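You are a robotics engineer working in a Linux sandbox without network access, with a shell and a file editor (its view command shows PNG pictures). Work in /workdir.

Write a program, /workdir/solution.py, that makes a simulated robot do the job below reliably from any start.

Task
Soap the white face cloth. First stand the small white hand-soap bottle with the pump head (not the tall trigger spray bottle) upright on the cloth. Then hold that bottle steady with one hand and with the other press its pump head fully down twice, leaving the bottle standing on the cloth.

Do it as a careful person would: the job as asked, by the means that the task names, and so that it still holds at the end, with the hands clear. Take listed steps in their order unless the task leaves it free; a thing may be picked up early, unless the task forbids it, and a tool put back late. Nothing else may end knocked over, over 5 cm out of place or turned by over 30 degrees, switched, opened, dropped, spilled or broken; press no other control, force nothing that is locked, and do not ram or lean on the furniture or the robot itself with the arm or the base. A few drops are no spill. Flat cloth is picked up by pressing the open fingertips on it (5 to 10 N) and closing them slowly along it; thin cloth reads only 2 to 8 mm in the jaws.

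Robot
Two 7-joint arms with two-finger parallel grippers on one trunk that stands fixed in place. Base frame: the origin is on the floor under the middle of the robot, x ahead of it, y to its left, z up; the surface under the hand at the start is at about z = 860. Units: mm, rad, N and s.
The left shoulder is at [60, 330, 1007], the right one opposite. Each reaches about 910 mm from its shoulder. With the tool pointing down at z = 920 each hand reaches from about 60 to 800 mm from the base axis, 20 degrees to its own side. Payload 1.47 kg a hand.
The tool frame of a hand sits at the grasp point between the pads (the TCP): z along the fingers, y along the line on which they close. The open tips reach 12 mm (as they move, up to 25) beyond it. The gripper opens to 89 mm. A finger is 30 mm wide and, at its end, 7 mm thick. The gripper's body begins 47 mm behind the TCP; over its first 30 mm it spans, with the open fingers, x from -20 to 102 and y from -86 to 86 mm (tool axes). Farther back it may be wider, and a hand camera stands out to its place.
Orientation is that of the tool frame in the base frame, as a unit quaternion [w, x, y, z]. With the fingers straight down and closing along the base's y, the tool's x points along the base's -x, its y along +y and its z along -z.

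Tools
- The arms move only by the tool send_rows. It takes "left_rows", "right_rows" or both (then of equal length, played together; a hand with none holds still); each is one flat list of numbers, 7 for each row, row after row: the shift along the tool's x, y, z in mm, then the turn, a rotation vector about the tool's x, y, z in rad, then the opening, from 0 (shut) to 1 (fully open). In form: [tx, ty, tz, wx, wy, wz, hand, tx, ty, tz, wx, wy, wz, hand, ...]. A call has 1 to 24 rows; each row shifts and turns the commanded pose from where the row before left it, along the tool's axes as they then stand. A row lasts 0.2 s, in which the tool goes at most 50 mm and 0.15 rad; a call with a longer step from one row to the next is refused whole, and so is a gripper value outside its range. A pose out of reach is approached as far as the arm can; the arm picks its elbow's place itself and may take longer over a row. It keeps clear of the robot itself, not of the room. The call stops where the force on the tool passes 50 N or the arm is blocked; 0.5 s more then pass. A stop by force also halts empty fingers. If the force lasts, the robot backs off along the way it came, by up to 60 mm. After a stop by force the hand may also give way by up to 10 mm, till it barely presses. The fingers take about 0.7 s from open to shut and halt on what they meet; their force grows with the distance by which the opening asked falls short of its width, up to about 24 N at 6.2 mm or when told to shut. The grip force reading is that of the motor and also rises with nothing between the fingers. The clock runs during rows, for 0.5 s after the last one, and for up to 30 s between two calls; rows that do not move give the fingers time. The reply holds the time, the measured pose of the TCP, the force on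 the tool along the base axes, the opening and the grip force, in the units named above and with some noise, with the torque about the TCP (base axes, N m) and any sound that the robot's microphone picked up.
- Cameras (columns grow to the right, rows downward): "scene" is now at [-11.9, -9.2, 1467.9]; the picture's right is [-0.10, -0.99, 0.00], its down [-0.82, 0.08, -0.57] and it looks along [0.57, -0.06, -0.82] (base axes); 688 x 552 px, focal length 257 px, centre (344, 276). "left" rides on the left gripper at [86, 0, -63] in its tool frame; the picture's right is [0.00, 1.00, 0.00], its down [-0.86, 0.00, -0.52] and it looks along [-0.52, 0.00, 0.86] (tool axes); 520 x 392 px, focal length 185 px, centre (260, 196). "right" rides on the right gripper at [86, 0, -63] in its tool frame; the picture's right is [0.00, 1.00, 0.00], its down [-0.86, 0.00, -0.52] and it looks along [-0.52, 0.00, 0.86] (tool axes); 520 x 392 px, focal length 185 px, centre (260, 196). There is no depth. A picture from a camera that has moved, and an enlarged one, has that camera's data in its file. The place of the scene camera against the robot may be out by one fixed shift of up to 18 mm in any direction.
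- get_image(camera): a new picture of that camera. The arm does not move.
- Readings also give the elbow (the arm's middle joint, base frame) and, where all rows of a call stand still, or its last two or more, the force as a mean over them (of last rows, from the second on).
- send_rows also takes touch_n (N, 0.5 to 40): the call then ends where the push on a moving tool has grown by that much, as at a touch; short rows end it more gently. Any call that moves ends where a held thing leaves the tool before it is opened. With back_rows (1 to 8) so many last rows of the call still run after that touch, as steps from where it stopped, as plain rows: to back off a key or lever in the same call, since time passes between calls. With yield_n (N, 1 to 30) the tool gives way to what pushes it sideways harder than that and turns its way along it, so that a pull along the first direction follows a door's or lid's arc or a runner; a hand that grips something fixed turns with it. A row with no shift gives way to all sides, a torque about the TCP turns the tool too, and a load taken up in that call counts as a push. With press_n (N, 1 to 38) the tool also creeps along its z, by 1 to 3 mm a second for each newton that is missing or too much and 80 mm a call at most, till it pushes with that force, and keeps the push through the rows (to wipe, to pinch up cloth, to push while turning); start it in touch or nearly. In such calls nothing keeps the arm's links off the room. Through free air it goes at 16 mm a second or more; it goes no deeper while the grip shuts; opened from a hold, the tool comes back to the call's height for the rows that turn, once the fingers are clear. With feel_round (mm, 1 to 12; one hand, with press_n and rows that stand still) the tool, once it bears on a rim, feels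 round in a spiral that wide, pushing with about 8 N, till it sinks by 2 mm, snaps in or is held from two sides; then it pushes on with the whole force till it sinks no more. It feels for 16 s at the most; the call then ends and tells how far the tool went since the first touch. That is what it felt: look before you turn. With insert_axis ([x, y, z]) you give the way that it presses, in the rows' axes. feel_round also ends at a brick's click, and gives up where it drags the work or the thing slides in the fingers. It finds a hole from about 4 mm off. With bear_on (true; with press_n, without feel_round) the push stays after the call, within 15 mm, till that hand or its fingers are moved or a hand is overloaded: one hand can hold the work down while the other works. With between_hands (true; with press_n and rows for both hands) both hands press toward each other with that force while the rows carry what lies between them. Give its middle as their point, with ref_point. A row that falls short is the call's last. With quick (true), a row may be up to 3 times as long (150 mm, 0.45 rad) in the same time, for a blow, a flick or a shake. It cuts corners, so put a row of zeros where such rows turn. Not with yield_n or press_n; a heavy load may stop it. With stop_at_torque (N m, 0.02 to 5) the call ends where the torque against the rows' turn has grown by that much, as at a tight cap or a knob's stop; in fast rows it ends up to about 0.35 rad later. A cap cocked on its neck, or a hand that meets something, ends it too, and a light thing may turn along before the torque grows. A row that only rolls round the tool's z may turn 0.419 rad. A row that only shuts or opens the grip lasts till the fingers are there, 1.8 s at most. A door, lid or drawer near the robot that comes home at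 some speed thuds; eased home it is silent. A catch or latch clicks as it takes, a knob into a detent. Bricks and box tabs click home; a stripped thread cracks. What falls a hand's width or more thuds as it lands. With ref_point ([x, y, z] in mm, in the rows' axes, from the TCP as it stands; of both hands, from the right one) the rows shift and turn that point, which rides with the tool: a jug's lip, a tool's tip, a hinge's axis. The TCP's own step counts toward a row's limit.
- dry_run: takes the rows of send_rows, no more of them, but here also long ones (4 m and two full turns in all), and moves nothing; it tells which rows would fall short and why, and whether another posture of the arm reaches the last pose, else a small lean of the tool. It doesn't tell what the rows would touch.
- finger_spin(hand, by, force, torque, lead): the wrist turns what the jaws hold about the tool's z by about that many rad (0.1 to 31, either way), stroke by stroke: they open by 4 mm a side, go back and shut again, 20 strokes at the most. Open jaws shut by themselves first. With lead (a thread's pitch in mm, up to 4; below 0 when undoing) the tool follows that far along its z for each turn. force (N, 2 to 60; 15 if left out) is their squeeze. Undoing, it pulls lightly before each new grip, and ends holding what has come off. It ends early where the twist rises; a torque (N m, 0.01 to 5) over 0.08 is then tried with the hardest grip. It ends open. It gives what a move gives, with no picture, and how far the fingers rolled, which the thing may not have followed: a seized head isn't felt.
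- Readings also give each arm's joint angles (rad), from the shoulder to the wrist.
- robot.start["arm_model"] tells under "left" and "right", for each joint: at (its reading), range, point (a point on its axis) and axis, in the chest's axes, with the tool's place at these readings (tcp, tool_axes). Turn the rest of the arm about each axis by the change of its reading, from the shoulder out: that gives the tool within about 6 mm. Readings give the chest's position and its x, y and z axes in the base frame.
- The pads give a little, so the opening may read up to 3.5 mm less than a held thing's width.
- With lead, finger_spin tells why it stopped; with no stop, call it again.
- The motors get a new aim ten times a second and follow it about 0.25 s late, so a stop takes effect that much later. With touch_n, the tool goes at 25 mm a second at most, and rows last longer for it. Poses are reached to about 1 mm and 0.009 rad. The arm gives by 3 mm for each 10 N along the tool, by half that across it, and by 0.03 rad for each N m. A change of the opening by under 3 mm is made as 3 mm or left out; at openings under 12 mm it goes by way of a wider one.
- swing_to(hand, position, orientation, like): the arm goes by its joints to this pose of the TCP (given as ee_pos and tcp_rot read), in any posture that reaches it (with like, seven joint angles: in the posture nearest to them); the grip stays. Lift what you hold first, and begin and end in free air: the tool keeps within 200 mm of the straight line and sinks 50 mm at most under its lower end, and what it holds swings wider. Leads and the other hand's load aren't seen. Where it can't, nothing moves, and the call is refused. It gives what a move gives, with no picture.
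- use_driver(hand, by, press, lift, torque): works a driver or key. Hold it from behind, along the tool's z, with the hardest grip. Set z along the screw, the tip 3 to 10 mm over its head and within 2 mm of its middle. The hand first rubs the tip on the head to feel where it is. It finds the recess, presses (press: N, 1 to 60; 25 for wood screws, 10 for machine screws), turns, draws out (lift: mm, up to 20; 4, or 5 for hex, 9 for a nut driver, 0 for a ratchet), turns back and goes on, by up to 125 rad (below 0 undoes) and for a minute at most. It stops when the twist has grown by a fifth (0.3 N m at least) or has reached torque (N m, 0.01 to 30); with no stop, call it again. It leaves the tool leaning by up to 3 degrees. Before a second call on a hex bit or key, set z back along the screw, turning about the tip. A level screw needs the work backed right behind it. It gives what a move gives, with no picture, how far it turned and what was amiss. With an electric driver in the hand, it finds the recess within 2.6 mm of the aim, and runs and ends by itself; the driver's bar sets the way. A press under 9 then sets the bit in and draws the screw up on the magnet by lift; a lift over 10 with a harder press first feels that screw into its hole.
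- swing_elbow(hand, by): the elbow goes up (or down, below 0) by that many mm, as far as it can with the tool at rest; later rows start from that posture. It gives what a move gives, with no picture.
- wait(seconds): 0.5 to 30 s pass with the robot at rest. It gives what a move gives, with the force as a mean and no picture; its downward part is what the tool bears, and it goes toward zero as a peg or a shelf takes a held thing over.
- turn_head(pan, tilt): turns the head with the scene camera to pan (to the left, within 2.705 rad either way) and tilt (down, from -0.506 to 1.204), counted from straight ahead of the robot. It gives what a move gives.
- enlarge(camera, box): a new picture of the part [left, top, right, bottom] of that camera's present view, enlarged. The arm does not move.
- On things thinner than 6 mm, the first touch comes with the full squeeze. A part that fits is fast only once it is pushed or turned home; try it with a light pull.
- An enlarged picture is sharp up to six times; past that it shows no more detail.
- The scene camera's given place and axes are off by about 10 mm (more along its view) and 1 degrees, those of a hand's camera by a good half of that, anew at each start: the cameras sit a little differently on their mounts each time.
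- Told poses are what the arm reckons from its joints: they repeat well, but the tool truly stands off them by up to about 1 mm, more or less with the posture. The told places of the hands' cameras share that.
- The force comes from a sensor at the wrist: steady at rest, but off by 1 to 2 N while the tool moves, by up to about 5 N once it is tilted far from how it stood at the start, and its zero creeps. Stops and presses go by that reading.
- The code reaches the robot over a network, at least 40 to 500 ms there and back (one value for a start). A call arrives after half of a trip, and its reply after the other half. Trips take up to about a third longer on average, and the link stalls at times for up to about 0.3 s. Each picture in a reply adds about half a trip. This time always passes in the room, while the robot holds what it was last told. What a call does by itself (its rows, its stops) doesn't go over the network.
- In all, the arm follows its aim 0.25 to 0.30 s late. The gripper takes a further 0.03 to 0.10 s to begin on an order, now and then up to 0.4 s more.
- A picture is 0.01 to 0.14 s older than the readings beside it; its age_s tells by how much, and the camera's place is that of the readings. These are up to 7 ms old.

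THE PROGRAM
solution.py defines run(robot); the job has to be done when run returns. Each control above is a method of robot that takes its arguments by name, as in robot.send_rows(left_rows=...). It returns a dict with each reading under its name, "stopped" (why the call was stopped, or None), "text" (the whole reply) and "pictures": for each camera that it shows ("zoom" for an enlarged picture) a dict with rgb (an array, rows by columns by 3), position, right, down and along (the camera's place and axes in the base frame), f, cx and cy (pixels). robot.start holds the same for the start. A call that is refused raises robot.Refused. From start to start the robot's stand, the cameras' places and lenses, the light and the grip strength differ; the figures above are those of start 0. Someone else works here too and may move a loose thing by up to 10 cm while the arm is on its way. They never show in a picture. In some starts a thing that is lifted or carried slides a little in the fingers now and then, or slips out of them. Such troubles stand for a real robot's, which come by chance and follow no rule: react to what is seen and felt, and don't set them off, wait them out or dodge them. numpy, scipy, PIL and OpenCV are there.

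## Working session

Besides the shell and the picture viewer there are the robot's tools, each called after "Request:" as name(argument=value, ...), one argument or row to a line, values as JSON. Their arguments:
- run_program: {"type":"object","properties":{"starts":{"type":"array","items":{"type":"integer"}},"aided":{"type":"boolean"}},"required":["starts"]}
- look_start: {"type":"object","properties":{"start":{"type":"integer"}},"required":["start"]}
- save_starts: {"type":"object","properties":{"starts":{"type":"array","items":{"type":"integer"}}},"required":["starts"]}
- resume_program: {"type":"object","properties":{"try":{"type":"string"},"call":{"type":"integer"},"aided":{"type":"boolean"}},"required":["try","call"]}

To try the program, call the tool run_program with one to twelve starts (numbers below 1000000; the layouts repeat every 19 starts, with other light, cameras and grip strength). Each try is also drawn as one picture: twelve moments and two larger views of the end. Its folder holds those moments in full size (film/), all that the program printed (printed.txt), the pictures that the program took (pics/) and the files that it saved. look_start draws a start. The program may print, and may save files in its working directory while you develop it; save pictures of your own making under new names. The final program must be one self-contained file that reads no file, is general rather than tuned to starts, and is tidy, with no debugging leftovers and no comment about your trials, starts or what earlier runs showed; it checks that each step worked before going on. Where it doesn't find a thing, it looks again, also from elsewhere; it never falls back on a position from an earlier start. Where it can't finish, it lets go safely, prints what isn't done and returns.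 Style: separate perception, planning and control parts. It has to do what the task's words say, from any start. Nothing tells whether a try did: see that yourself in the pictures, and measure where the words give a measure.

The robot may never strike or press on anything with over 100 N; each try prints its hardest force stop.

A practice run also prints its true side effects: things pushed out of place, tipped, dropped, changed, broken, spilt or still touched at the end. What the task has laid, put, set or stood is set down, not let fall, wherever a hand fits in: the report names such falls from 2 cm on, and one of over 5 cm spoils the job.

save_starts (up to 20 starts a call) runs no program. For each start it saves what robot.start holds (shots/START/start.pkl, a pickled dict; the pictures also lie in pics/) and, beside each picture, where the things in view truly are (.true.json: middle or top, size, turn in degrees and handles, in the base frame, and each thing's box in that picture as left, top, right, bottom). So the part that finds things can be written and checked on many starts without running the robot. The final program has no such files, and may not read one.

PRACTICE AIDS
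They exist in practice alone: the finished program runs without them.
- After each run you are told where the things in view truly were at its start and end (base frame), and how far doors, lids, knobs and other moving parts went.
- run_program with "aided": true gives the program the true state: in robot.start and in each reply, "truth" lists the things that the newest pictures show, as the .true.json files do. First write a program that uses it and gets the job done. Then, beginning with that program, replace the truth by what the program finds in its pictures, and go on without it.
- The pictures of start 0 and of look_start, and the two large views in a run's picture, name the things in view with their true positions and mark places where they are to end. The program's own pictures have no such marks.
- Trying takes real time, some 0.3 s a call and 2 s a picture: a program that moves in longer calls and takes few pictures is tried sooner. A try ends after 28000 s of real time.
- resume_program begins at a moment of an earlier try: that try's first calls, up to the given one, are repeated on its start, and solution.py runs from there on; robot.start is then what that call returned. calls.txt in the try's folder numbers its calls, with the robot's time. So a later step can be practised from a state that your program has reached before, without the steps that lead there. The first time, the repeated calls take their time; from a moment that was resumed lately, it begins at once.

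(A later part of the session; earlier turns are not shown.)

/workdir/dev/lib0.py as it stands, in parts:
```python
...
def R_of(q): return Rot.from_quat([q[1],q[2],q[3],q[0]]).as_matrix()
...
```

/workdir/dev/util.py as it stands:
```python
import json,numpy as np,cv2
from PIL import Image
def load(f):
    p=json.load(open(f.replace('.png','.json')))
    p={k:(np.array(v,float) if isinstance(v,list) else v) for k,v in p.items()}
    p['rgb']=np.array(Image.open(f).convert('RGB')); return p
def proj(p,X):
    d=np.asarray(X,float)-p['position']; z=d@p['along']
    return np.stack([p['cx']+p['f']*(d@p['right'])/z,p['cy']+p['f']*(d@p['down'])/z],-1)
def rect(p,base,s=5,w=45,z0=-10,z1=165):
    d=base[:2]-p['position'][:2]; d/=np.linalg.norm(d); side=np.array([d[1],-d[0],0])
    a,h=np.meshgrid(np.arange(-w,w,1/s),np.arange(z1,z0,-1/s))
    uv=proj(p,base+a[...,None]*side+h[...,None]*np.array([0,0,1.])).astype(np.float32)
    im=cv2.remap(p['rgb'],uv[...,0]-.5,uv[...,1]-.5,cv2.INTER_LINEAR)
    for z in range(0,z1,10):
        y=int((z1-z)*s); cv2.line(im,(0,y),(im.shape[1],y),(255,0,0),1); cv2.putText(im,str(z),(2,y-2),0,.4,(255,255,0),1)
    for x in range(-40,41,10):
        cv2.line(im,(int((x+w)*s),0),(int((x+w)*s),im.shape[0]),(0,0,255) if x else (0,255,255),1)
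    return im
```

View /workdir/start0/pics/000_scene.png

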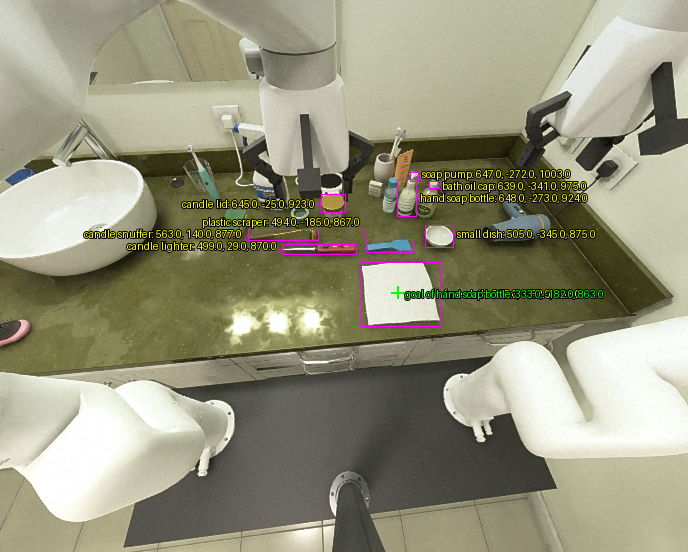

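```bash
cd /workdir; cat > dev/v1.py <<'E'
import pickle,sys,numpy as np,cv2
from PIL import Image
sys.path.insert(0,'dev')
from util import proj
P=pickle.load(open('runs/007_start0/pics.pkl','rb'))
ims=[]
for e in P:
    if e['tag']=='map':
        p=e['pic']; print({k:v for k,v in p.items() if k!='rgb'})
z=[e['pic']['rgb'] for e in P if e['tag']=='mapzoom']
print(z[0].shape)
Image.fromarray(np.vstack([np.hstack(z[:2]),np.hstack(z[2:])])).resize((1560,1176),Image.LANCZOS).save('pics/z.png')
E
python3 dev/v1.py
```

```text
{'position': array([ 351.5, -114.6, 1190.2]), 'right': array([0.4986, 0.8668, 0.002 ]), 'down': array([ 0.6515, -0.3764,  0.6587]), 'along': array([ 0.5717, -0.3272, -0.7524]), 'f': 185.3, 'cx': 260.0, 'cy': 196.0, 'age_s': 0.046}
{'position': array([ 312.4, -249.6, 1189.7]), 'right': array([0.4985, 0.8669, 0.0018]), 'down': array([ 0.6514, -0.376 ,  0.659 ]), 'along': array([ 0.572 , -0.3274, -0.7521]), 'f': 185.3, 'cx': 260.0, 'cy': 196.0, 'age_s': 0.045}
{'position': array([ 437.5, -285.5, 1190.6]), 'right': array([4.987e-01, 8.668e-01, 2.000e-04]), 'down': array([ 0.6538, -0.3763,  0.6564]), 'along': array([ 0.5691, -0.3272, -0.7544]), 'f': 185.3, 'cx': 260.0, 'cy': 196.0, 'age_s': 0.022}
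{'position': array([ 477. , -150.5, 1189.4]), 'right': array([4.981e-01, 8.671e-01, 2.000e-04]), 'down': array([ 0.6543, -0.376 ,  0.6561]), 'along': array([ 0.5691, -0.3267, -0.7546]), 'f': 185.3, 'cx': 260.0, 'cy': 196.0, 'age_s': 0.021}
(392, 520, 3)
```

View /workdir/pics/z.png

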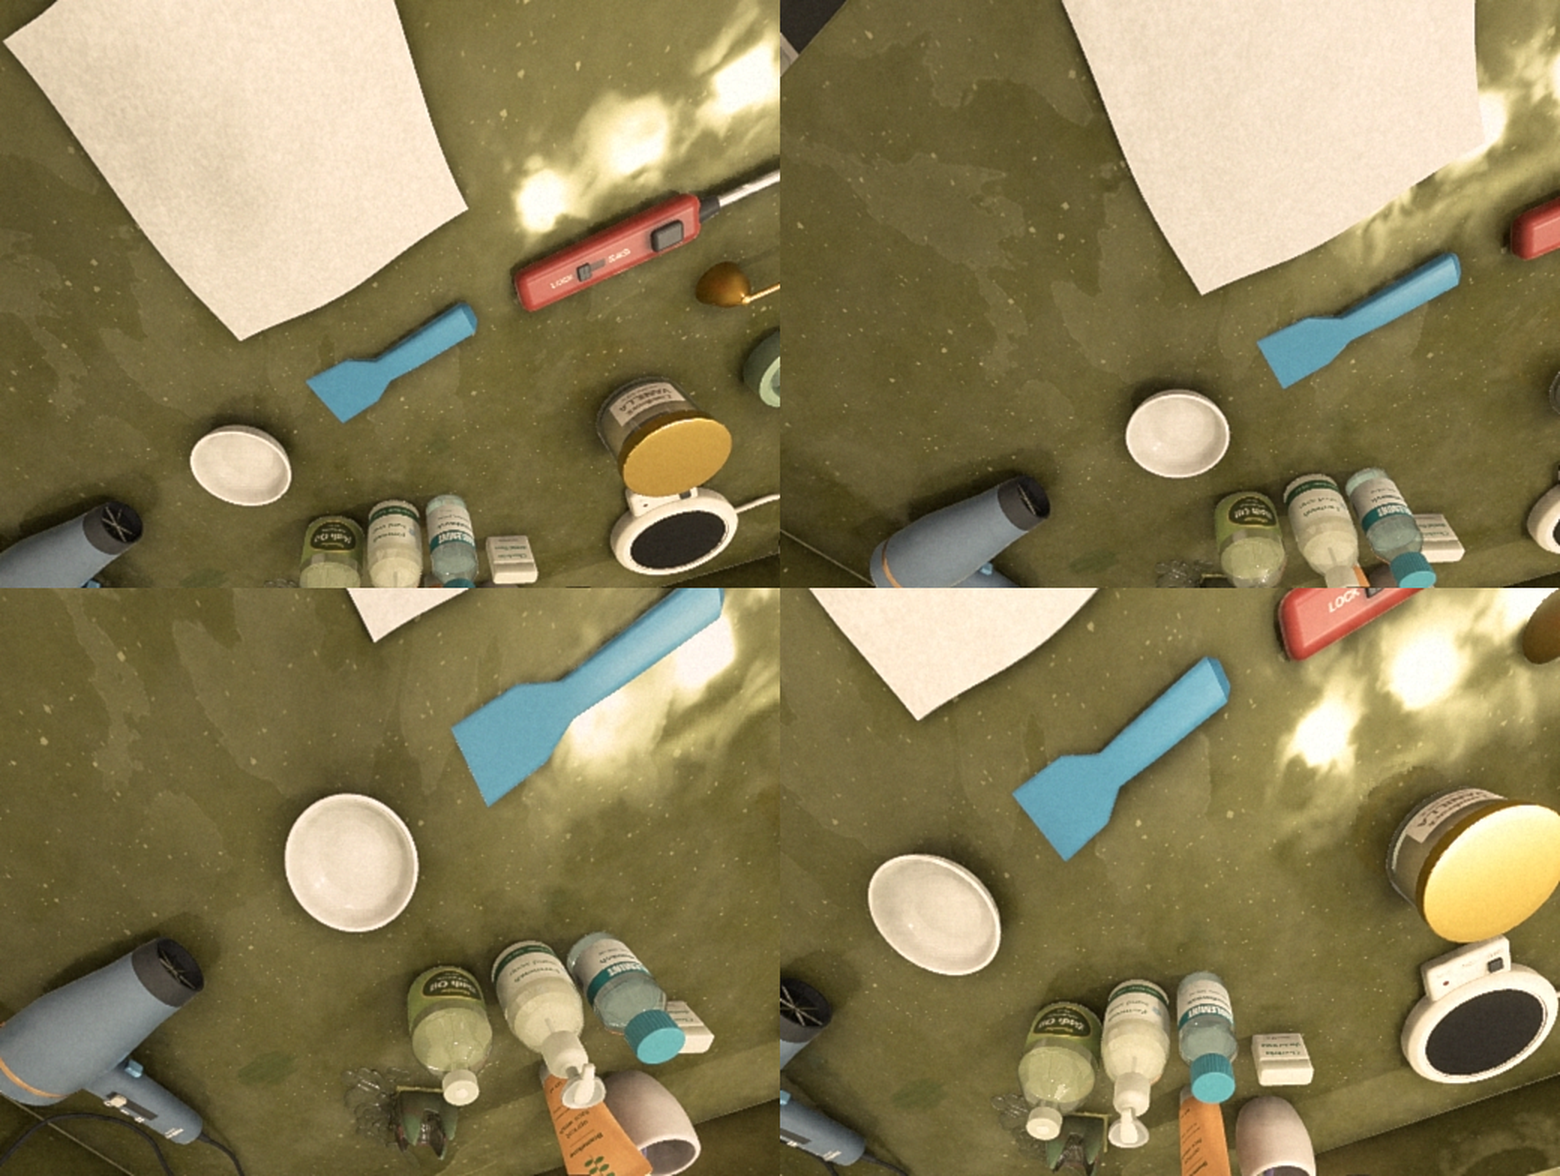

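```bash
cd /workdir; cat > dev/v2.py <<'E'
import pickle,sys,numpy as np,cv2
from PIL import Image
sys.path.insert(0,'dev')
from util import proj
from lib0 import R_of
out=[]
for s,tag,h in ((9,'park','right'),(10,'look','right'),(11,'pre','right'),(12,'prehold','left')):
    P=pickle.load(open(f'runs/006_start{s}/pics.pkl','rb'))
    e=[e for e in P if e['tag']==tag][0]; p=e['pic']; r=e['r']
    R=R_of(r[h+'_tcp_rot']); t=np.array(r[h+'_ee_pos']); w=r[h+'_gripper_width']/2
    print(R.T@(p['position']-t),R.T@p['along'],p['f'],w)
    im=cv2.resize(p['rgb'],None,fx=2,fy=2,interpolation=cv2.INTER_CUBIC)
    for sg in(-1,1):
        tip=12 if w>40 else 22
        X=np.array([[15,sg*w,tip-38],[15,sg*w,tip],[-15,sg*w,tip],[-15,sg*w,tip-38]])
        cv2.polylines(im,[np.round(proj(p,t+X@R.T)*2-.5).astype(np.int32)],True,(255,0,0),1)
    out.append(im[200:,120:-120])
Image.fromarray(np.vstack([np.hstack(out[:2]),np.hstack(out[2:])])).save('pics/z.png')
E
python3 dev/v2.py
```

```text
[ 85.6  -0.2 -64.1] [-0.5  0.   0.9] 185.3 44.45
[ 85.7  -0.8 -62.4] [-0.5  0.   0.9] 185.3 44.4
[ 86.3   0.6 -63.3] [-0.5  0.   0.9] 185.3 22.25
[ 86.7  -0.4 -62.8] [-0.5 -0.   0.9] 185.3 44.4
```

View /workdir/pics/z.png

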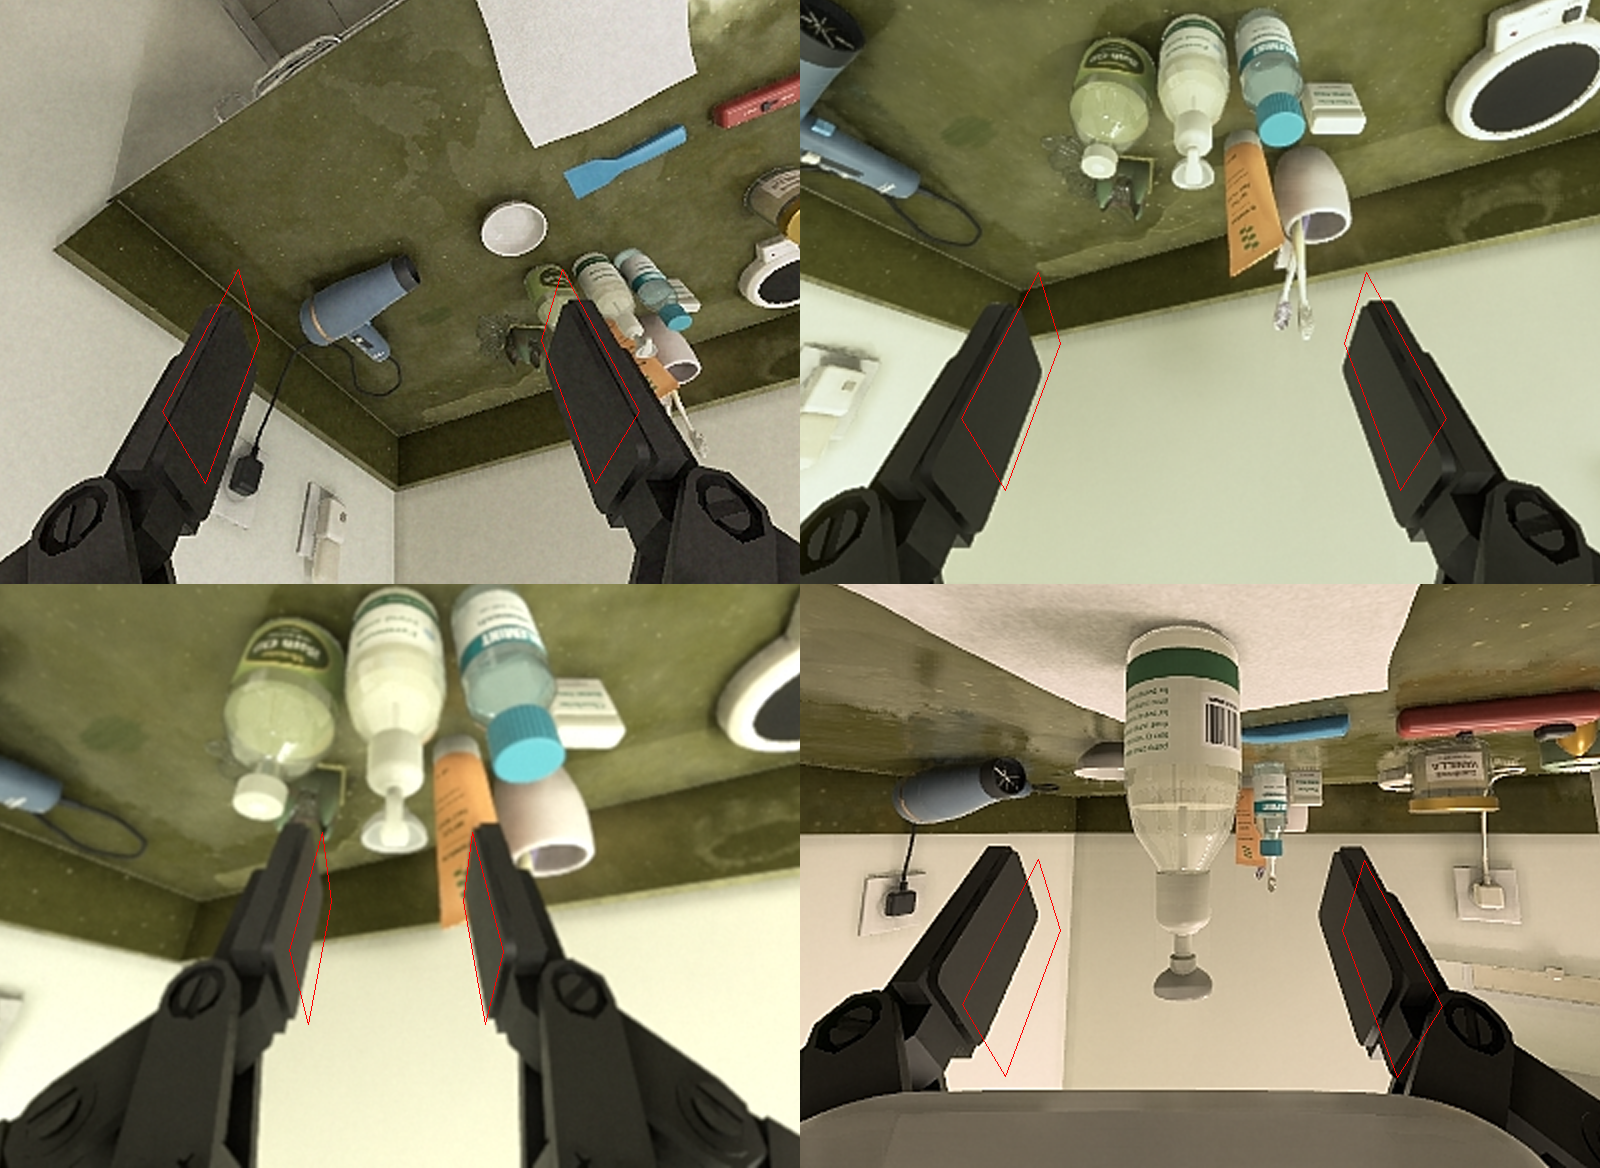

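```bash
cd /workdir; mkdir -p src; cat > src/a_head.py <<'E'
"""Stand the hand-soap bottle on the face cloth, hold it and press its pump twice.

Lengths are in mm, forces in N and angles in degrees unless they are joint angles.
"""
import itertools

import cv2
import numpy as np
from scipy import ndimage, sparse
from scipy.sparse import csgraph
from scipy.spatial.transform import Rotation

UP = np.array([0.0, 0.0, 1.0])
COUNTER_Z = 860.0

# The things; the bottle's heights count from its foot.
CLOTH_SIDE = 185.0
CLOTH_THICKNESS = 4.5
BODY_RADIUS = 25.7
BAND = (17.0, 29.0)
LABEL_TOP = 62.0
COLLAR_RADIUS = 11.5
COLLAR = (103.0, 122.0)
HEAD_RADIUS = 12.0
HEAD_TOP = 150.0

# The gripper, in its tool frame.
FULL_OPENING = 88.8
FINGER_HALF_WIDTH = 15.0
OPEN_TIP = 12.0
SHUT_TIP = 25.0
HAND_CAMERA = np.array([86.0, 0.0, -63.0])


class Setback(Exception):
    """A step did not have the result that the next one needs."""


def unit(vector):
    return vector / np.linalg.norm(vector, axis=-1, keepdims=True)


def level(vector):
    return np.asarray(vector, float) * [1, 1, 0]


def heading(vector):
    return np.degrees(np.arctan2(vector[1], vector[0]))


def direction(angle):
    angle = np.radians(angle)
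    return np.stack([np.cos(angle), np.sin(angle), np.zeros_like(angle)], axis=-1)


def wrapped(angle):
    return (angle + 180.0) % 360.0 - 180.0


def lattice(*axes):
    return np.stack(np.meshgrid(*axes, indexing="ij"), axis=-1)

E
cat > dev/p1.py <<'E'
exec(open('/workdir/src/a_head.py').read())
class View:
    """One picture with its camera; shift corrects the camera's told place."""

    def __init__(self, picture, shift=0.0):
        self.colour = picture["rgb"].astype(np.float32)
        self.shade = np.log(self.colour + 12.0)
        self.position = np.asarray(picture["position"], float) + shift
        self.axes = np.array([picture["right"], picture["down"], picture["along"]], float)
        self.focal = picture["f"]
        self.centre = np.array([picture["cx"], picture["cy"]], float)
        self.size = np.array(self.colour.shape[1::-1])

    def pixels(self, points):
        local = (points - self.position) @ self.axes.T
        return self.centre + self.focal * local[..., :2] / np.maximum(local[..., 2:], 1e-3)

    def sample(self, image, points):
        """The image's values where the points fall; NaN outside of the picture."""
        pixels = (self.pixels(points) - 0.5).astype(np.float32).reshape(-1, 2)
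        count = len(pixels)
        sheet = np.resize(pixels, (-(-count // 1024), 1024, 2))
        values = cv2.remap(image, sheet, None, cv2.INTER_LINEAR, borderValue=(np.nan,) * 4)
        values = values.reshape((-1,) + image.shape[2:])[:count]
        return values.reshape(points.shape[:-1] + image.shape[2:])

def climb(score, start, spans, rounds=4, steps=5):
    best = np.array(start, float)
    spans = np.array(spans, float)
    for _ in range(rounds):
        trials = best + lattice(*[np.linspace(-s, s, steps if s else 1) for s in spans]).reshape(-1, len(spans))
        scores = score(trials)
        best = trials[np.argmax(scores)]
        spans = spans * 2.4 / (steps - 1) if steps>5 else spans*0.55
    return best, scores.max()

def finger_edges(gap):
    inside, outside = [], []
    for side in (-1, 1):
        y = side * FULL_OPENING / 2
        for z in np.linspace(-24, 6, 12):
            inside.append([-FINGER_HALF_WIDTH + gap, y, z]); outside.append([-FINGER_HALF_WIDTH - gap, y, z])
        for x in np.linspace(-10, 10, 12):
            inside.append([x, y, OPEN_TIP - gap]); outside.append([x, y, OPEN_TIP + gap])
    return np.array(inside), np.array(outside)

def mount_error(shots):
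    def contrast(errors, gap):
        total = 0
        for view, tcp, axes in shots:
            grey=view.shade.mean(2)
            dark, light = (view.sample(grey, tcp + (edge - errors[:, None]) @ axes.T) for edge in finger_edges(gap))
            total = total + np.nan_to_num(np.tanh(light - dark)-np.maximum(dark-4.3,0)).mean(1)
        return total / len(shots)
    error, _ = climb(lambda e: contrast(e, 4.0), [0, 0, 0], [16, 16, 16], 1, 17)
    error, _ = climb(lambda e: contrast(e, 2.5), error, [4, 4, 4], 2)
    return climb(lambda e: contrast(e, 1.5), error, [2, 2, 2], 4)
E
cat > dev/t1.py <<'E'
import sys,pickle,time; sys.path.insert(0,'dev')
exec(open('dev/p1.py').read())
from lib0 import R_of
from PIL import Image
np.set_printoptions(precision=1,suppress=True,linewidth=200)
out=[];E=[]
for s in range(19):
    st=pickle.load(open(f'shots/{s}/start.pkl','rb')); row=[]
    for h in('left','right'):
        v=View(st['pictures'][h]); t=np.array(st[h+'_ee_pos']); R=R_of(st[h+'_tcp_rot'])
        e,sc=mount_error([(v,t,R)]); row+=[e,round(sc,2)]; E.append(e)
        if s<4:
            im=cv2.resize(st['pictures'][h]['rgb'],None,fx=3,fy=3,interpolation=cv2.INTER_CUBIC)
            for q in v.pixels(t+(finger_edges(0)[0]-e)@R.T): cv2.circle(im,tuple(np.round(q*3-.5).astype(int).tolist()),1,(255,0,0),-1)
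            out.append(im[690:1060,380:1180])
    try:
        P=pickle.load(open(f'runs/006_start{s}/pics.pkl','rb'))
        for tag,h in(('prehold','left'),('park','right'),('look','right')):
            for q in P:
                if q['tag']==tag: e,sc=mount_error([(View(q['pic']),np.array(q['r'][h+'_ee_pos']),R_of(q['r'][h+'_tcp_rot']))]); row+=[tag,e,round(sc,2)]
    except FileNotFoundError: pass
    print(s,*row)
print(np.mean(E,0),np.std(E,0))
Image.fromarray(np.vstack([np.hstack(out[i:i+2]) for i in(0,2,4)])).save('pics/z.png')
E
python3 dev/t1.py
```

```text
0 [  5.6  -1.1 -10.6] 0.57 [ 4.7  3.7 -3. ] 0.29
1 [ 2.9 -3.1 -4.3] 0.47 [ 3.9  6.3 -3.9] 0.33
2 [-7.6 -0.2  3.1] 0.45 [-10.3  -2.5  11.6] 0.2 prehold [-8.9 -0.6  2.9] 0.71 park [-4.8 -5.3  7.3] 0.39 look [-4.8 -5.4  7.4] 0.68
3 [-11.1   0.8   4.5] 0.64 [-5.6  0.7  5.8] 0.24
4 [ 6.6 -3.5  3.9] 0.54 [ 4.4  2.  -0.7] 0.27
5 [-2.  -1.5  0.1] 0.55 [-9.3  4.8  9.7] 0.41 prehold [-2.9 -0.9 -0.4] 0.88 park [-9.1  4.5 10. ] 0.63 look [-9.7  4.9  9.7] 0.67
6 [-8.5 -3.1  6. ] 0.59 [ -3.2   8.  -12.7] 0.26
7 [-3.1 -3.5  1.6] 0.5 [-1.1 -3.6  5.7] 0.44
8 [-8.7 -6.5  0.4] 0.52 [-0.8 -0.9  4.2] 0.37
9 [-2.3  4.9 -1.2] 0.52 [-0.9  2.9  7.6] 0.38 prehold [-3.8  4.8 -0.3] 0.76 park [ 5.6 -0.9  3.2] 0.43 look [6.1 0.4 5.4] 0.69
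10 [5.9 6.3 0.8] 0.51 [-16.    9.8  18.5] 0.24 prehold [4.4 6.5 1.1] 0.75 park [1.6 2.7 7.9] 0.5 look [2.  2.8 7.7] 0.66
11 [-9.   1.1  3.2] 0.49 [-8.1  1.4  6.2] 0.3 prehold [-8.7  0.4  2.5] 0.89 park [-8.1  1.1  6. ] 0.4 look [-9.2  0.8  5.6] 0.55
12 [-2.6  7.2 -2.4] 0.4 [-9.1  0.  -2.9] 0.23 prehold [-1.8  7.1 -3.9] 0.9 park [-4.2 -2.8 -7.7] 0.38 look [-3.7 -2.9 -7.7] 0.57
13 [-4.1 -1.3 -1.5] 0.46 [ 8.9 -4.9 -1.7] 0.28 prehold [-4.  -1.  -1.3] 0.87 park [ 8.6 -5.2 -1.9] 0.35 look [ 8.4 -5.  -2. ] 0.66
14 [-4.4  6.8 -2.3] 0.52 [ 4.1 -0.8 -3.4] 0.28 prehold [-4.9  6.5 -2.6] 0.79 park [ 4.8 -1.  -3.5] 0.35 look [ 4.6 -0.8 -3.1] 0.6
15 [ 1.8 -0.7 -1.4] 0.54 [-5.9 -0.2  5. ] 0.35 prehold [ 1.9 -1.  -1.6] 0.82 park [-5.7 -0.4  4. ] 0.51 look [-5.1 -0.4  3.5] 0.64
16 [-6.5  5.1  0.5] 0.45 [-2.2 -3.7 13.3] 0.44 prehold [-7.3  4.6  0. ] 0.62 park [-1.7 -3.3 14.1] 0.54 look [-1.6 -3.1 14.2] 0.77
17 [-3.8 -4.7  6.7] 0.66 [ 4.  -0.7  4.5] 0.42 prehold [-2.8 -4.7  7.1] 0.89 park [ 3.7 -0.7  5. ] 0.58 look [ 4.  -0.5  4.7] 0.69
18 [-6.9  3.5 14.8] 0.45 [-9.8 -0.1 10.1] 0.25 prehold [-6.6  3.8 14.3] 0.82 park [-2.3 -4.   4.4] 0.42 look [-1.9 -4.2  4.3] 0.55
[-2.9  0.8  2.5] [5.9 4.  6.4]
```

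View /workdir/pics/z.png

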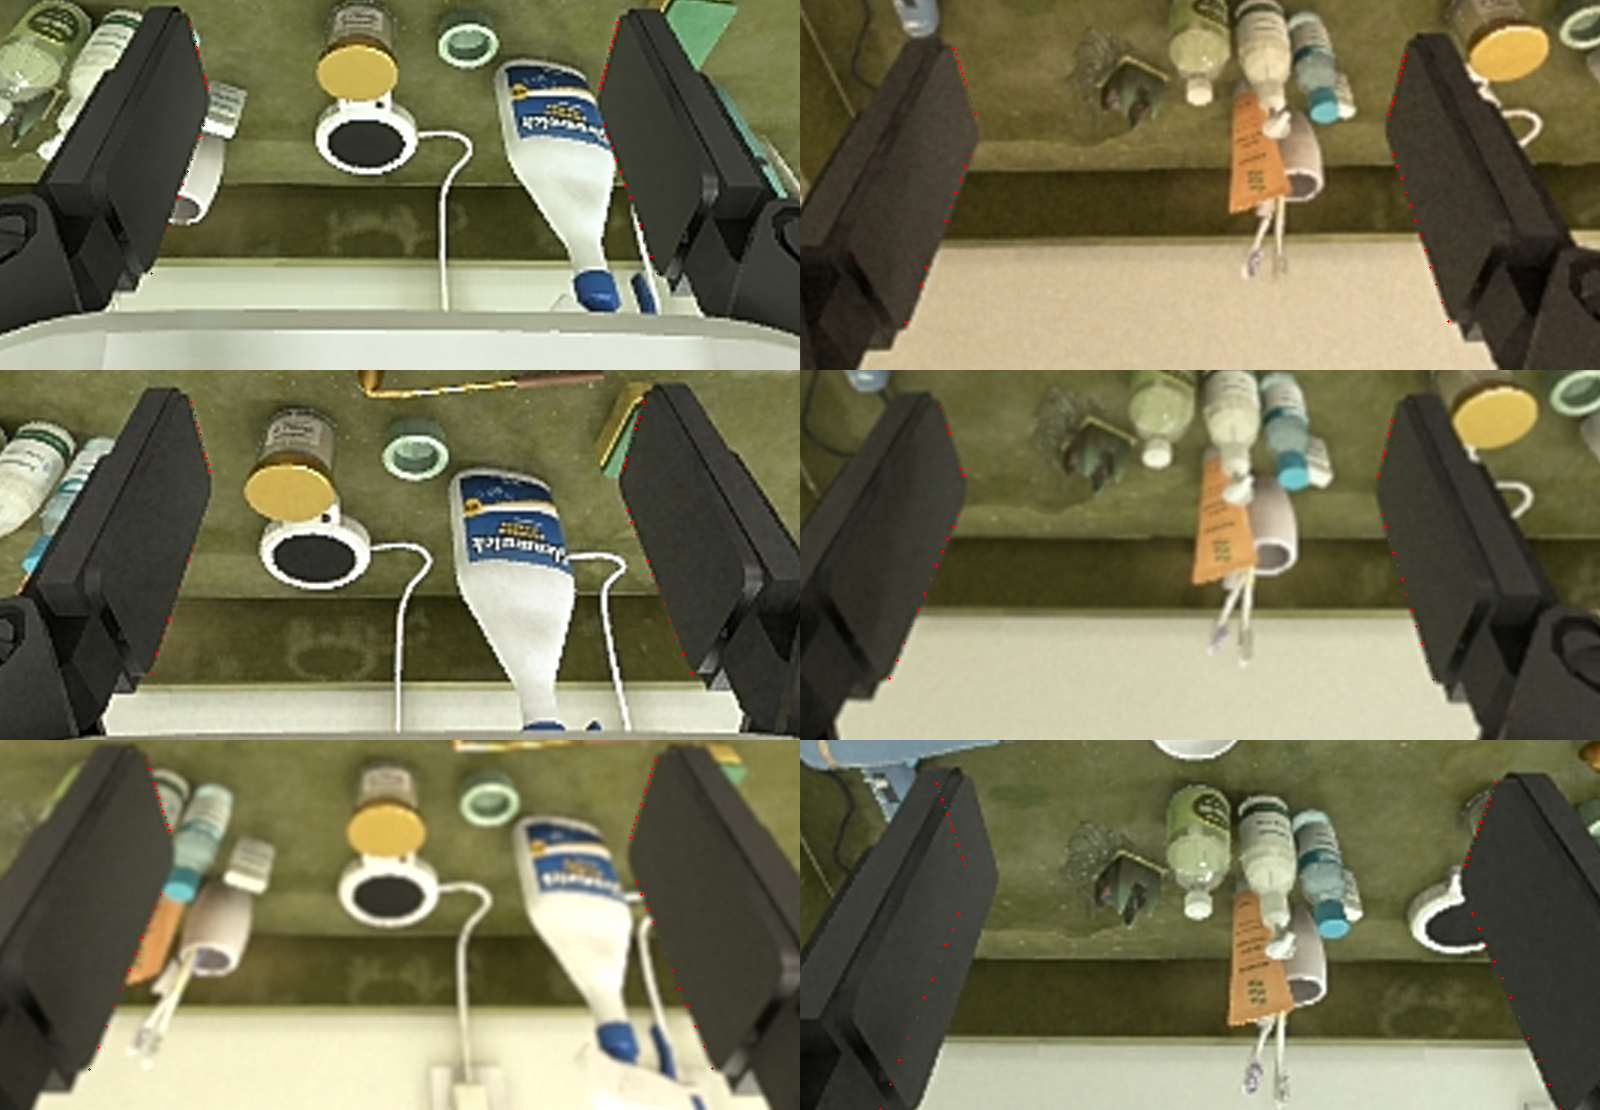

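```bash
cd /workdir; cat > dev/p1.py <<'E'
exec(open('/workdir/src/a_head.py').read())
class View:
    """One picture with its camera; shift corrects the camera's told place."""

    def __init__(self, picture, shift=0.0):
        self.shade = np.log(picture["rgb"].astype(np.float32) + 12.0)
        self.position = np.asarray(picture["position"], float) + shift
        self.axes = np.array([picture["right"], picture["down"], picture["along"]], float)
        self.focal = picture["f"]
        self.centre = np.array([picture["cx"], picture["cy"]], float)
        self.size = np.array(self.shade.shape[1::-1])

    def pixels(self, points):
        local = (points - self.position) @ self.axes.T
        return self.centre + self.focal * local[..., :2] / np.maximum(local[..., 2:], 1e-3)

    def sample(self, points, image=None):
        """The log colour (or another image's values) where the points fall; NaN outside."""
        image = self.shade if image is None else image
        pixels = (self.pixels(points) - 0.5).astype(np.float32).reshape(-1, 2)
        sheet = np.resize(pixels, (-(-len(pixels) // 1024), 1024, 2))
        values = cv2.remap(image, sheet, None, cv2.INTER_LINEAR, borderValue=(np.nan,) * 4)
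        values = values.reshape((-1,) + image.shape[2:])[:len(pixels)]
        return values.reshape(points.shape[:-1] + image.shape[2:])

def climb(score, start, spans, steps=5, rounds=1):
    """The best of ever finer grids of trials around start, and its score."""
    best, spans = np.array(start, float), np.array(spans, float)
    for _ in range(rounds):
        offsets = lattice(*[np.linspace(-span, span, steps if span else 1) for span in spans])
        trials = best + offsets.reshape(-1, len(spans))
        scores = score(trials)
        best, spans = trials[np.argmax(scores)], spans * 0.55
    return best, float(scores.max())

PAD_Y=FULL_OPENING/2
def pad_outline(inset):
    """Points along the far edge and the tip of both open pads, in the tool frame."""
    far_edge = [(inset - FINGER_HALF_WIDTH, z) for z in np.linspace(-22, 6, 12)]
    tip_edge = [(x, OPEN_TIP - inset) for x in np.linspace(-10, 10, 12)]
    return np.array([(x, y, z) for x, z in far_edge + tip_edge for y in (-PAD_Y, PAD_Y)])

def mount_error(shots):
    """How far a hand camera stands off its told place (tool axes), from the open fingers."""
    def contrast(errors, gap):
        total = 0.0
        for view, tcp, axes in shots:
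            inner, outer = (view.sample(tcp + (pad_outline(inset) - errors[:, None]) @ axes.T)
                            for inset in (gap, -gap))
            step = np.tanh(2 * np.abs(outer - inner).mean(-1))
            brightness = np.maximum(inner.mean(-1) - np.log(90), 0)
            blotches = np.abs(inner - inner.mean(1, keepdims=True)).mean(-1)
            total = total + np.nan_to_num(step - brightness - blotches).mean(1)
        return total / len(shots)

    error, _ = climb(lambda trials: contrast(trials, 4.0), [0, 0, 0], [20, 20, 20], steps=17)
    error, _ = climb(lambda trials: contrast(trials, 2.5), error, [4, 4, 4], rounds=2)
    return climb(lambda trials: contrast(trials, 1.2), error, [2, 2, 2], rounds=4)

class Bottles:
    """Supposed poses of the bottle (foot x, y, z and lean x, y) as one view sees them."""
    def __init__(self, view, poses):
        self.view = view
        self.feet = poses[:, :3]
        self.axis = unit(np.column_stack([poses[:, 3:] / HEAD_TOP, np.ones(len(poses))]))
        sight = view.position - self.feet
        sight = sight - (sight * self.axis).sum(1, keepdims=True) * self.axis
        self.range = np.linalg.norm(sight, axis=1)
        self.front = unit(sight)
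        self.side = np.cross(self.axis, self.front)

    def colours(self, radius, angle, height):
        """Colours at points given about the axis, with angle 0 toward the camera."""
        radius, angle, height = (a[..., None] for a in np.broadcast_arrays(radius, angle, height))
        outward = np.cos(angle) * self.front[:, None] + np.sin(angle) * self.side[:, None]
        return self.view.sample(self.feet[:, None] + radius * outward + height * self.axis[:, None])

    def face(self, radius, heights, spread=0.8, count=5):
        angle, height = lattice(np.linspace(-spread, spread, count), heights).reshape(-1, 2).T
        return self.colours(radius, angle, height)

    def flanks(self, radius, heights, outset):
        side, height = lattice([-1.0, 1.0], heights).reshape(-1, 2).T
        tangent = np.arccos(np.minimum(radius / self.range, 1.0))
        return self.colours(radius + outset, tangent[:, None] * side, height)

    def sharpness(self, gap):
        def step(first, second):
            return np.nan_to_num(np.tanh(1.2 * (first - second).mean(-1))).mean(1)
        def outline(radius, heights):
            jump = np.abs(self.flanks(radius, heights, -gap) - self.flanks(radius, heights, gap))
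            return np.nan_to_num(np.tanh(2.0 * jump.mean(-1))).mean(1)
        def band(height):
            return self.face(BODY_RADIUS, [height], 1.0, 11)
        low, high = BAND
        return (step(band(low - 1.5*gap), band(low + 1.5*gap)) + step(band(high + 1.5*gap), band(high - 1.5*gap))
                + 2*outline(BODY_RADIUS, np.linspace(10, LABEL_TOP, 12))
                + 0.5*outline(COLLAR_RADIUS, np.linspace(COLLAR[0]+2,COLLAR[1]-2, 4)))/4.5
E
cat > dev/t2.py <<'E'
import sys,pickle,time; sys.path.insert(0,'dev')
exec(open('dev/p1.py').read())
from lib0 import R_of
from PIL import Image
np.set_printoptions(precision=1,suppress=True,linewidth=200)
if len(sys.argv)>1: exec(sys.argv[1])
res={};out=[]
for s in (2,5,9,10,11,12,13,14,15,16,17,18):
    P=pickle.load(open(f'runs/006_start{s}/pics.pkl','rb')); err={}
    def shot(q,h): return (View(q['pic']),np.array(q['r'][h+'_ee_pos']),R_of(q['r'][h+'_tcp_rot']))
    err['right'],a=mount_error([shot(q,'right') for q in P if q['tag'] in('park','look')])
    L=[shot(q,'left') for q in P if q['tag'] in('prehold',)]
    if L: err['left'],b=mount_error(L)
    row=[s,err['right'],round(a,2)]
    seen=set()
    for q in P:
        if q['tag'] in('look','lookzoom','pre','gripped','prehold','held') and q['tag'] not in seen:
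            seen.add(q['tag']); h='left' if q['cam']=='left' else 'right'
            R=R_of(q['r'][h+'_tcp_rot']); v=View(q['pic'],R@err[h])
            t=q['truth']['hand soap bottle']; f=np.array(t['centre'],float)-[0,0,64]
            p,_=climb(lambda T:Bottles(v,T).sharpness(2.5),[*f,0,0],[8,8,8,0,0],9)
            p,sc=climb(lambda T:Bottles(v,T).sharpness(1.2),p,[3,3,3,0,0],5,4)
            d=R.T@(p[:3]-f) if 0 else p[:3]-f
            yaw=heading(level(R[:,2])); d=np.array([d@direction(yaw),d@direction(yaw+90),d[2]])
            res.setdefault(q['tag'],[]).append(d); row+=[q['tag'],d,round(sc,2)]
    print(*row)
for k,v in res.items(): print(k,np.mean(v,0),np.std(v,0))
E
python3 dev/t2.py
```

```text
2 [-4.7 -5.5  7.3] 0.69 look [-5.4  1.7  7.4] 0.72 lookzoom [-0.4  2.  -4.8] 0.8 pre [-1.4  1.8 -1.9] 0.78 gripped [-0.4  1.6 -4.7] 0.78 prehold [-1.4 -0.3 -1. ] 0.66 held [ 2.3 -0.4 -3.2] 0.69
5 [-10.    4.5  10.1] 0.71 look [-1.7  1.4 -0.9] 0.78 lookzoom [-1.7  1.4 -2.3] 0.81 pre [-1.5  1.5 -1.8] 0.85 gripped [ 1.2  0.9 -8.5] 0.82 prehold [ 2.3  0.3 -4.3] 0.71 held [ 7.8 -1.1 -5.8] 0.7
9 [4.8 0.2 6.1] 0.54 look [-1.5 -2.3 -0.9] 0.76 lookzoom [-2.9 -2.4  1.8] 0.8 pre [ 0.9 -1.5 -5.9] 0.83 gripped [ 1.3 -1.3 -6.4] 0.84 prehold [-1.  -1.  -1.2] 0.69 held [ 2.5 -0.7 -3.4] 0.67
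10 [1.7 2.6 8.1] 0.73 look [-3.1 -2.4  7.5] 0.72 lookzoom [-0.7 -2.6  1.6] 0.78 pre [ 0.1 -1.9 -0.8] 0.78 gripped [-0.4 -1.5 -0.4] 0.77 prehold [ 3.1 -1.  -4.2] 0.65 held [ 1.7  0.9 -2.5] 0.73
11 [-8.9  1.   5.6] 0.6 look [-7.2 -0.3  8.1] 0.57 lookzoom [-1.2 -0.6 -5.7] 0.74 pre [-3.5 -0.5  1.6] 0.66 gripped [-0.8 -0.4 -3.7] 0.71 prehold [-1.   0.6 -4. ] 0.73 held [ 2.1  0.3 -5.4] 0.76
12 [-4.  -2.8 -7.8] 0.62 look [-6.4  1.1  9.1] 0.65 lookzoom [-2.2  1.1 -0.9] 0.78 pre [-3.4  0.8  1.4] 0.73 gripped [ 1.   0.8 -7.7] 0.72 prehold [ 1.7 -0.7 -6. ] 0.73 held [ 5.5 -1.7 -6.1] 0.69
13 [ 8.3 -5.  -1.9] 0.68 look [-3.5  0.9  5.7] 0.75 lookzoom [-3.   0.9  5.2] 0.8 pre [-0.7  0.6 -0.9] 0.82 gripped [ 0.2  0.1 -2.8] 0.81 prehold [ 1.4 -1.2 -2.6] 0.72 held [ 1.9 -0.1 -6.3] 0.74
14 [ 4.7 -1.  -3.4] 0.67 look [-5.7 -0.7  1.3] 0.66 lookzoom [-4.9 -0.8 -0.8] 0.78 pre [-3.1 -0.7 -3.2] 0.73 gripped [-1.3 -0.7 -5.9] 0.77 prehold [-1.   1.1 -1.7] 0.7 held [ 1.1  0.1 -3.2] 0.69
15 [-5.4 -0.4  3.5] 0.74 look [-1.  -0.6 -2.9] 0.74 lookzoom [-1.4 -0.7 -2.3] 0.81 pre [-1.7 -0.6 -1.6] 0.8 gripped [-1.  -0.5 -4.3] 0.8 prehold [ 1.9  0.5 -4.5] 0.69 held [ 1.8  0.5 -4.4] 0.72
16 [-1.8 -3.2 14.4] 0.78 look [-3.8  1.2  1.8] 0.69 lookzoom [-1.7  1.3 -2.8] 0.79 pre [-2.9  0.8 -0.5] 0.76 gripped [-0.   0.3 -5.7] 0.77 prehold [-3.   1.1 -1.2] 0.69 held [ 7.9 -0.4 -5.5] 0.69
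17 [ 3.7 -0.6  5.3] 0.77 look [-1.6 -0.3  1.1] 0.76 lookzoom [-2.2 -1.1 -0.2] 0.81 pre [-1.8 -0.9 -2.6] 0.81 gripped [ 0.3 -0.4 -4.5] 0.81 prehold [ 2.7 -1.5 -6.6] 0.73 held [ 2.3 -0.9 -5.1] 0.78
18 [-2.2 -4.   4.4] 0.69 look [-1.9 -2.   6.1] 0.61 lookzoom [ 0.2 -2.4  0.9] 0.77 pre [ 0.2 -1.9 -0.6] 0.7 gripped [ 0.7 -2.5 -1.4] 0.73 prehold [-1.6 -0.1 -1.7] 0.69 held [ 2.1 -0.3 -3.8] 0.71
look [-3.6 -0.2  3.6] [2.1 1.4 4. ]
lookzoom [-1.8 -0.3 -0.9] [1.3 1.6 2.9]
pre [-1.6 -0.2 -1.4] [1.4 1.2 1.9]
gripped [ 0.1 -0.3 -4.7] [0.8 1.1 2.3]
prehold [ 0.4 -0.2 -3.3] [2.  0.9 1.8]
held [ 3.2 -0.3 -4.6] [2.3 0.7 1.2]
```

```bash
cd /workdir; cat > dev/t3.py <<'E'
import sys,pickle,time; sys.path.insert(0,'dev')
exec(open('dev/p1.py').read())
from lib0 import R_of
from PIL import Image
np.set_printoptions(precision=1,suppress=True,linewidth=200)
if len(sys.argv)>1: exec(sys.argv[1])
res={};out=[]
def edge(prof,x,lo,hi,sg):
    g=sg*np.gradient(ndimage.gaussian_filter1d(prof,2)); m=(x>=lo)&(x<=hi); return x[m][np.nanargmax(g[m])]
for s in (2,5,9,10,11,12,13,14,15,16,17,18):
    P=pickle.load(open(f'runs/006_start{s}/pics.pkl','rb')); err={}
    def shot(q,h): return (View(q['pic']),np.array(q['r'][h+'_ee_pos']),R_of(q['r'][h+'_tcp_rot']))
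    err['right'],a=mount_error([shot(q,'right') for q in P if q['tag'] in('park','look')])
    L=[shot(q,'left') for q in P if q['tag'] in('prehold',)]
    if L: err['left'],b=mount_error(L)
    res.setdefault('errs',[]).extend(err.values())
    seen=set()
    for q in P:
        if q['tag'] in('lookzoom','pre','gripped','prehold','held') and q['tag'] not in seen:
            seen.add(q['tag']); h='left' if q['cam']=='left' else 'right'
            R=R_of(q['r'][h+'_tcp_rot']); v=View(q['pic'],R@err[h])
            t=q['truth']['hand soap bottle']; f=np.array(t['centre'],float)-[0,0,64]
            B=Bottles(v,np.array([[*f,0,0]]))
            z=np.arange(0,45,.2); prof=B.face(BODY_RADIUS,z,0.3,7)[0].reshape(7,-1,3).mean((0,2))
            rs=np.arange(-5,5,.1)
            fl=np.array([B.flanks(BODY_RADIUS,np.array([20.,23]) if h=='left' else np.array([36.,45,55]),o)[0].reshape(2,-1,3).mean((1,2)) for o in rs])
            sg=1 if h=='left' else -1
            r=[BODY_RADIUS+edge(fl[:,i],rs,-4,4,sg) for i in(0,1)]
            res.setdefault(q['tag'],[]).append([edge(prof,z,8,24,-1),edge(prof,z,20,38,1),np.mean(r),(r[0]-r[1])/2])
for k,v in res.items(): print(k,np.median(v,0),np.std(v,0))
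E
python3 dev/t3.py; python3 dev/t3.py "PAD_Y=43.4"; python3 - <<'E'
import json
t=json.load(open('/workdir/shots/0/pics/000_scene.true.json'))
t=t['things'] if isinstance(t,dict) else t
for x in t:
    if 'soap' in x['name'] or 'cloth' in x['name'] or 'bath' in x['name'] or 'dish' in x['name']: print(x)
E
```

```text
errs [-3.8 -0.4  3.2] [5.  3.8 5.4]
lookzoom [11.9 24.2 26.1 -0.5] [2.6 3.7 0.2 1.5]
pre [12.2 23.7 26.3 -0.7] [2.5 2.4 0.3 1.2]
gripped [12.5 24.  26.1 -0.2] [2.1 2.  0.2 0.9]
prehold [13.9 25.8 25.6 -0.1] [1.  0.9 0.3 0.9]
held [13.2 25.2 25.6  0.3] [0.9 0.7 0.8 0.7]
errs [-5.8 -0.5  4.9] [4.8 3.7 5.3]
lookzoom [16.7 28.8 25.7 -0.5] [3.1 3.1 0.2 1.5]
pre [16.9 28.1 25.7 -0.6] [2.4 2.4 0.3 1.2]
gripped [16.5 27.7 25.6 -0.3] [2.  1.9 0.2 0.9]
prehold [15.9 27.6 25.  -0. ] [1.1 0.9 0.4 0.8]
held [14.7 26.2 24.8 -0.1] [1.  0.8 0.2 0.7]
{'name': 'hand soap bottle', 'centre': [648.0, -273.0, 924.0], 'size': [52.0, 52.0, 128.0], 'yaw': -117.0, 'tilt': 0, 'foot_top_z': [860.0, 988.0], 'box': [397, 179, 416, 216]}
{'name': 'face cloth', 'centre': [333.0, -182.0, 863.0], 'corners': [[425.0, -92.0, 863.0], [240.0, -85.0, 863.0], [234.0, -269.0, 864.0], [420.0, -276.0, 863.0]], 'top_z': 865.0, 'own_corners': [[240.0, -85.0, 863.0], [234.0, -269.0, 864.0], [420.0, -276.0, 863.0], [425.0, -92.0, 863.0]], 'lies_open': 1.0, 'box': [361, 262, 440, 326]}
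{'name': 'soap pump', 'centre': [647.0, -272.0, 1003.0], 'handles': [[648.0, -273.0, 1010.0]], 'moves': 'slides', 'axis': [0.0, 0.0, -1.0], 'now': -0.0, 'shut_open': [0.0, 9.0], 'box': [410, 172, 418, 181]}
{'name': 'bath oil cap', 'centre': [639.0, -341.0, 975.0], 'size': [23.0, 23.0, 12.0], 'yaw': -125.0, 'tilt': 0, 'foot_top_z': [969.0, 981.0], 'box': [429, 181, 438, 188]}
{'name': 'small dish', 'centre': [505.0, -345.0, 875.0], 'size': [85.0, 83.0, 30.0], 'yaw': -90.0, 'tilt': 0, 'foot_top_z': [860.0, 890.0], 'box': [425, 225, 453, 247]}
```

```bash
cd /workdir; sed -i 's/^BODY_RADIUS = .*/BODY_RADIUS = 26.0/; s/^BAND = .*/BAND = (13.0, 25.0)/; s/^LABEL_TOP = .*/LABEL_TOP = 60.0/' src/a_head.py
cat > dev/t4.py <<'E'
import sys,pickle,time; sys.path.insert(0,'dev')
exec(open('dev/p1.py').read())
from lib0 import R_of
from PIL import Image
np.set_printoptions(precision=2,suppress=True,linewidth=200)
res={};out=[]
for s in (2,5,9,10,11,12,13,14,15,16,17,18):
    P=pickle.load(open(f'runs/006_start{s}/pics.pkl','rb')); seen=set(); row=[]
    for q in P:
        if q['tag'] in('survey','surveyzoom','look','placed','prehold','released') and q['tag'] not in seen:
            seen.add(q['tag']); v=View(q['pic'])
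            t=q['truth']['hand soap bottle']; f=np.array(t['centre'],float)-[0,0,64]
            p,_=climb(lambda T:Bottles(v,T).sharpness(3.5),[*f,0,0],[30,30,0,0,0],31)
            p,sc=climb(lambda T:Bottles(v,T).sharpness(2),p,[3,3,0,0,0],5,3)
            B=Bottles(v,p[None])
            lab=B.face(BODY_RADIUS,[33,41,49,56]).mean(1)[0]
            ft=[B.face(BODY_RADIUS,[19]).mean(1)[0]-lab,B.face(BODY_RADIUS,[8]).mean(1)[0]-lab,B.face(COLLAR_RADIUS,[108,117],.5,3).mean(1)[0]-lab,B.face(3,[147],.5,3).mean(1)[0]-lab]
            res.setdefault(q['tag'],[]).append(np.r_[lab,np.ravel(ft),sc,p[:2]-f[:2]])
            if q['tag'] in('survey','surveyzoom') and len(out)<24:
                a,h=np.meshgrid(np.arange(-95,95.),np.arange(180,-20,-1.))
                X=p[:3]+a[...,None]*B.side[0]+h[...,None]*UP+B.front[0]*10
                out.append(np.nan_to_num(np.exp(v.sample(X))-12).clip(0,255).astype(np.uint8))
for k,v in res.items(): print(k,'\n',np.median(v,0),'\n',np.min(v,0),'\n',np.max(v,0))
Image.fromarray(np.vstack([np.hstack(out[i:i+8]) for i in(0,8,16)])).save('pics/z.png')
E
python3 dev/t4.py
```

```text
survey 
 [ 5.16  5.18  5.   -0.89 -0.73 -0.92 -0.14 -0.14 -0.16  0.08  0.06  0.05  0.31  0.3   0.38  0.69  2.31  0.16] 
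 [  4.7    4.73   4.33  -1.02  -0.81  -1.06  -0.38  -0.45  -0.69  -0.03  -0.04  -0.06   0.21   0.19   0.23   0.47 -32.17 -27.63] 
 [ 5.28  5.27  5.14 -0.47 -0.58 -0.82 -0.06 -0.06 -0.07  0.59  0.49  0.64  0.62  0.56  0.69  0.82 28.95 25.5 ]
surveyzoom 
 [ 5.27  5.28  5.1  -0.7  -0.57 -0.72 -0.16 -0.19 -0.24  0.04  0.02  0.01  0.26  0.23  0.32  0.78  0.72  0.09] 
 [  4.68   4.81   4.44  -0.93  -0.67  -0.85  -0.21  -0.29  -0.48   0.01  -0.02  -0.04   0.17   0.12   0.2    0.55 -31.87 -28.82] 
 [ 5.33  5.38  5.27 -0.42 -0.48 -0.59 -0.05 -0.14 -0.17  0.74  0.59  0.74  0.78  0.63  0.83  0.82 28.13 25.5 ]
look 
 [ 5.25  5.29  5.14 -0.77 -0.6  -0.77 -0.28 -0.28 -0.35  0.05  0.03  0.01  0.24  0.23  0.32  0.78  1.44  1.59] 
 [  5.18   5.17   5.02  -0.81  -0.65  -0.81  -0.33  -0.33  -0.43   0.    -0.02  -0.05   0.13   0.12   0.17   0.65 -10.83  -7.32] 
 [ 5.46  5.46  5.3  -0.67 -0.57 -0.71 -0.11 -0.12 -0.15  0.12  0.11  0.11  0.32  0.29  0.38  0.86 12.5   8.68]
released 
 [ 5.26  5.31  5.15 -0.63 -0.5  -0.6   0.17  0.13  0.22 -0.02 -0.04 -0.06  0.14  0.12  0.17  0.42  1.23 -2.66] 
 [  5.05   5.06   4.85  -0.79  -0.61  -0.72  -0.2   -0.11   0.06  -0.05  -0.07  -0.11   0.05   0.02   0.02   0.32 -10.    -8.  ] 
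 [ 5.42  5.44  5.26 -0.58 -0.45 -0.55  0.24  0.21  0.3   0.11  0.08  0.09  0.44  0.39  0.55  0.74 10.45  4.37]
placed 
 [ 5.21  5.21  5.05 -0.99 -0.82 -1.07  0.08  0.08  0.1  -0.01 -0.03 -0.06  0.1   0.1   0.13  0.54  4.23 -0.23] 
 [  5.04   5.03   4.86  -1.25  -1.01  -1.38  -0.16  -0.15  -0.19  -0.08  -0.1   -0.14  -0.13  -0.15  -0.15   0.42 -19.55 -28.45] 
 [ 5.38  5.33  5.17 -0.83 -0.73 -0.91  0.11  0.12  0.14  0.03  0.02 -0.01  0.31  0.29  0.34  0.79 24.82 18.  ]
prehold 
 [ 5.11  5.1   4.95 -1.   -0.68 -0.89  0.1   0.09  0.09  0.13  0.12  0.13  0.07  0.05  0.07  0.71 -6.07 -0.56] 
 [  5.05   5.04   4.82  -1.1   -0.76  -0.96  -0.02  -0.04  -0.08   0.    -0.01  -0.04  -0.33  -0.35  -0.36   0.67 -13.26 -11.18] 
 [ 5.3   5.29  5.09 -0.99 -0.65 -0.84  0.13  0.12  0.14  0.21  0.19  0.2   0.27  0.26  0.31  0.74  4.35  9.63]
```

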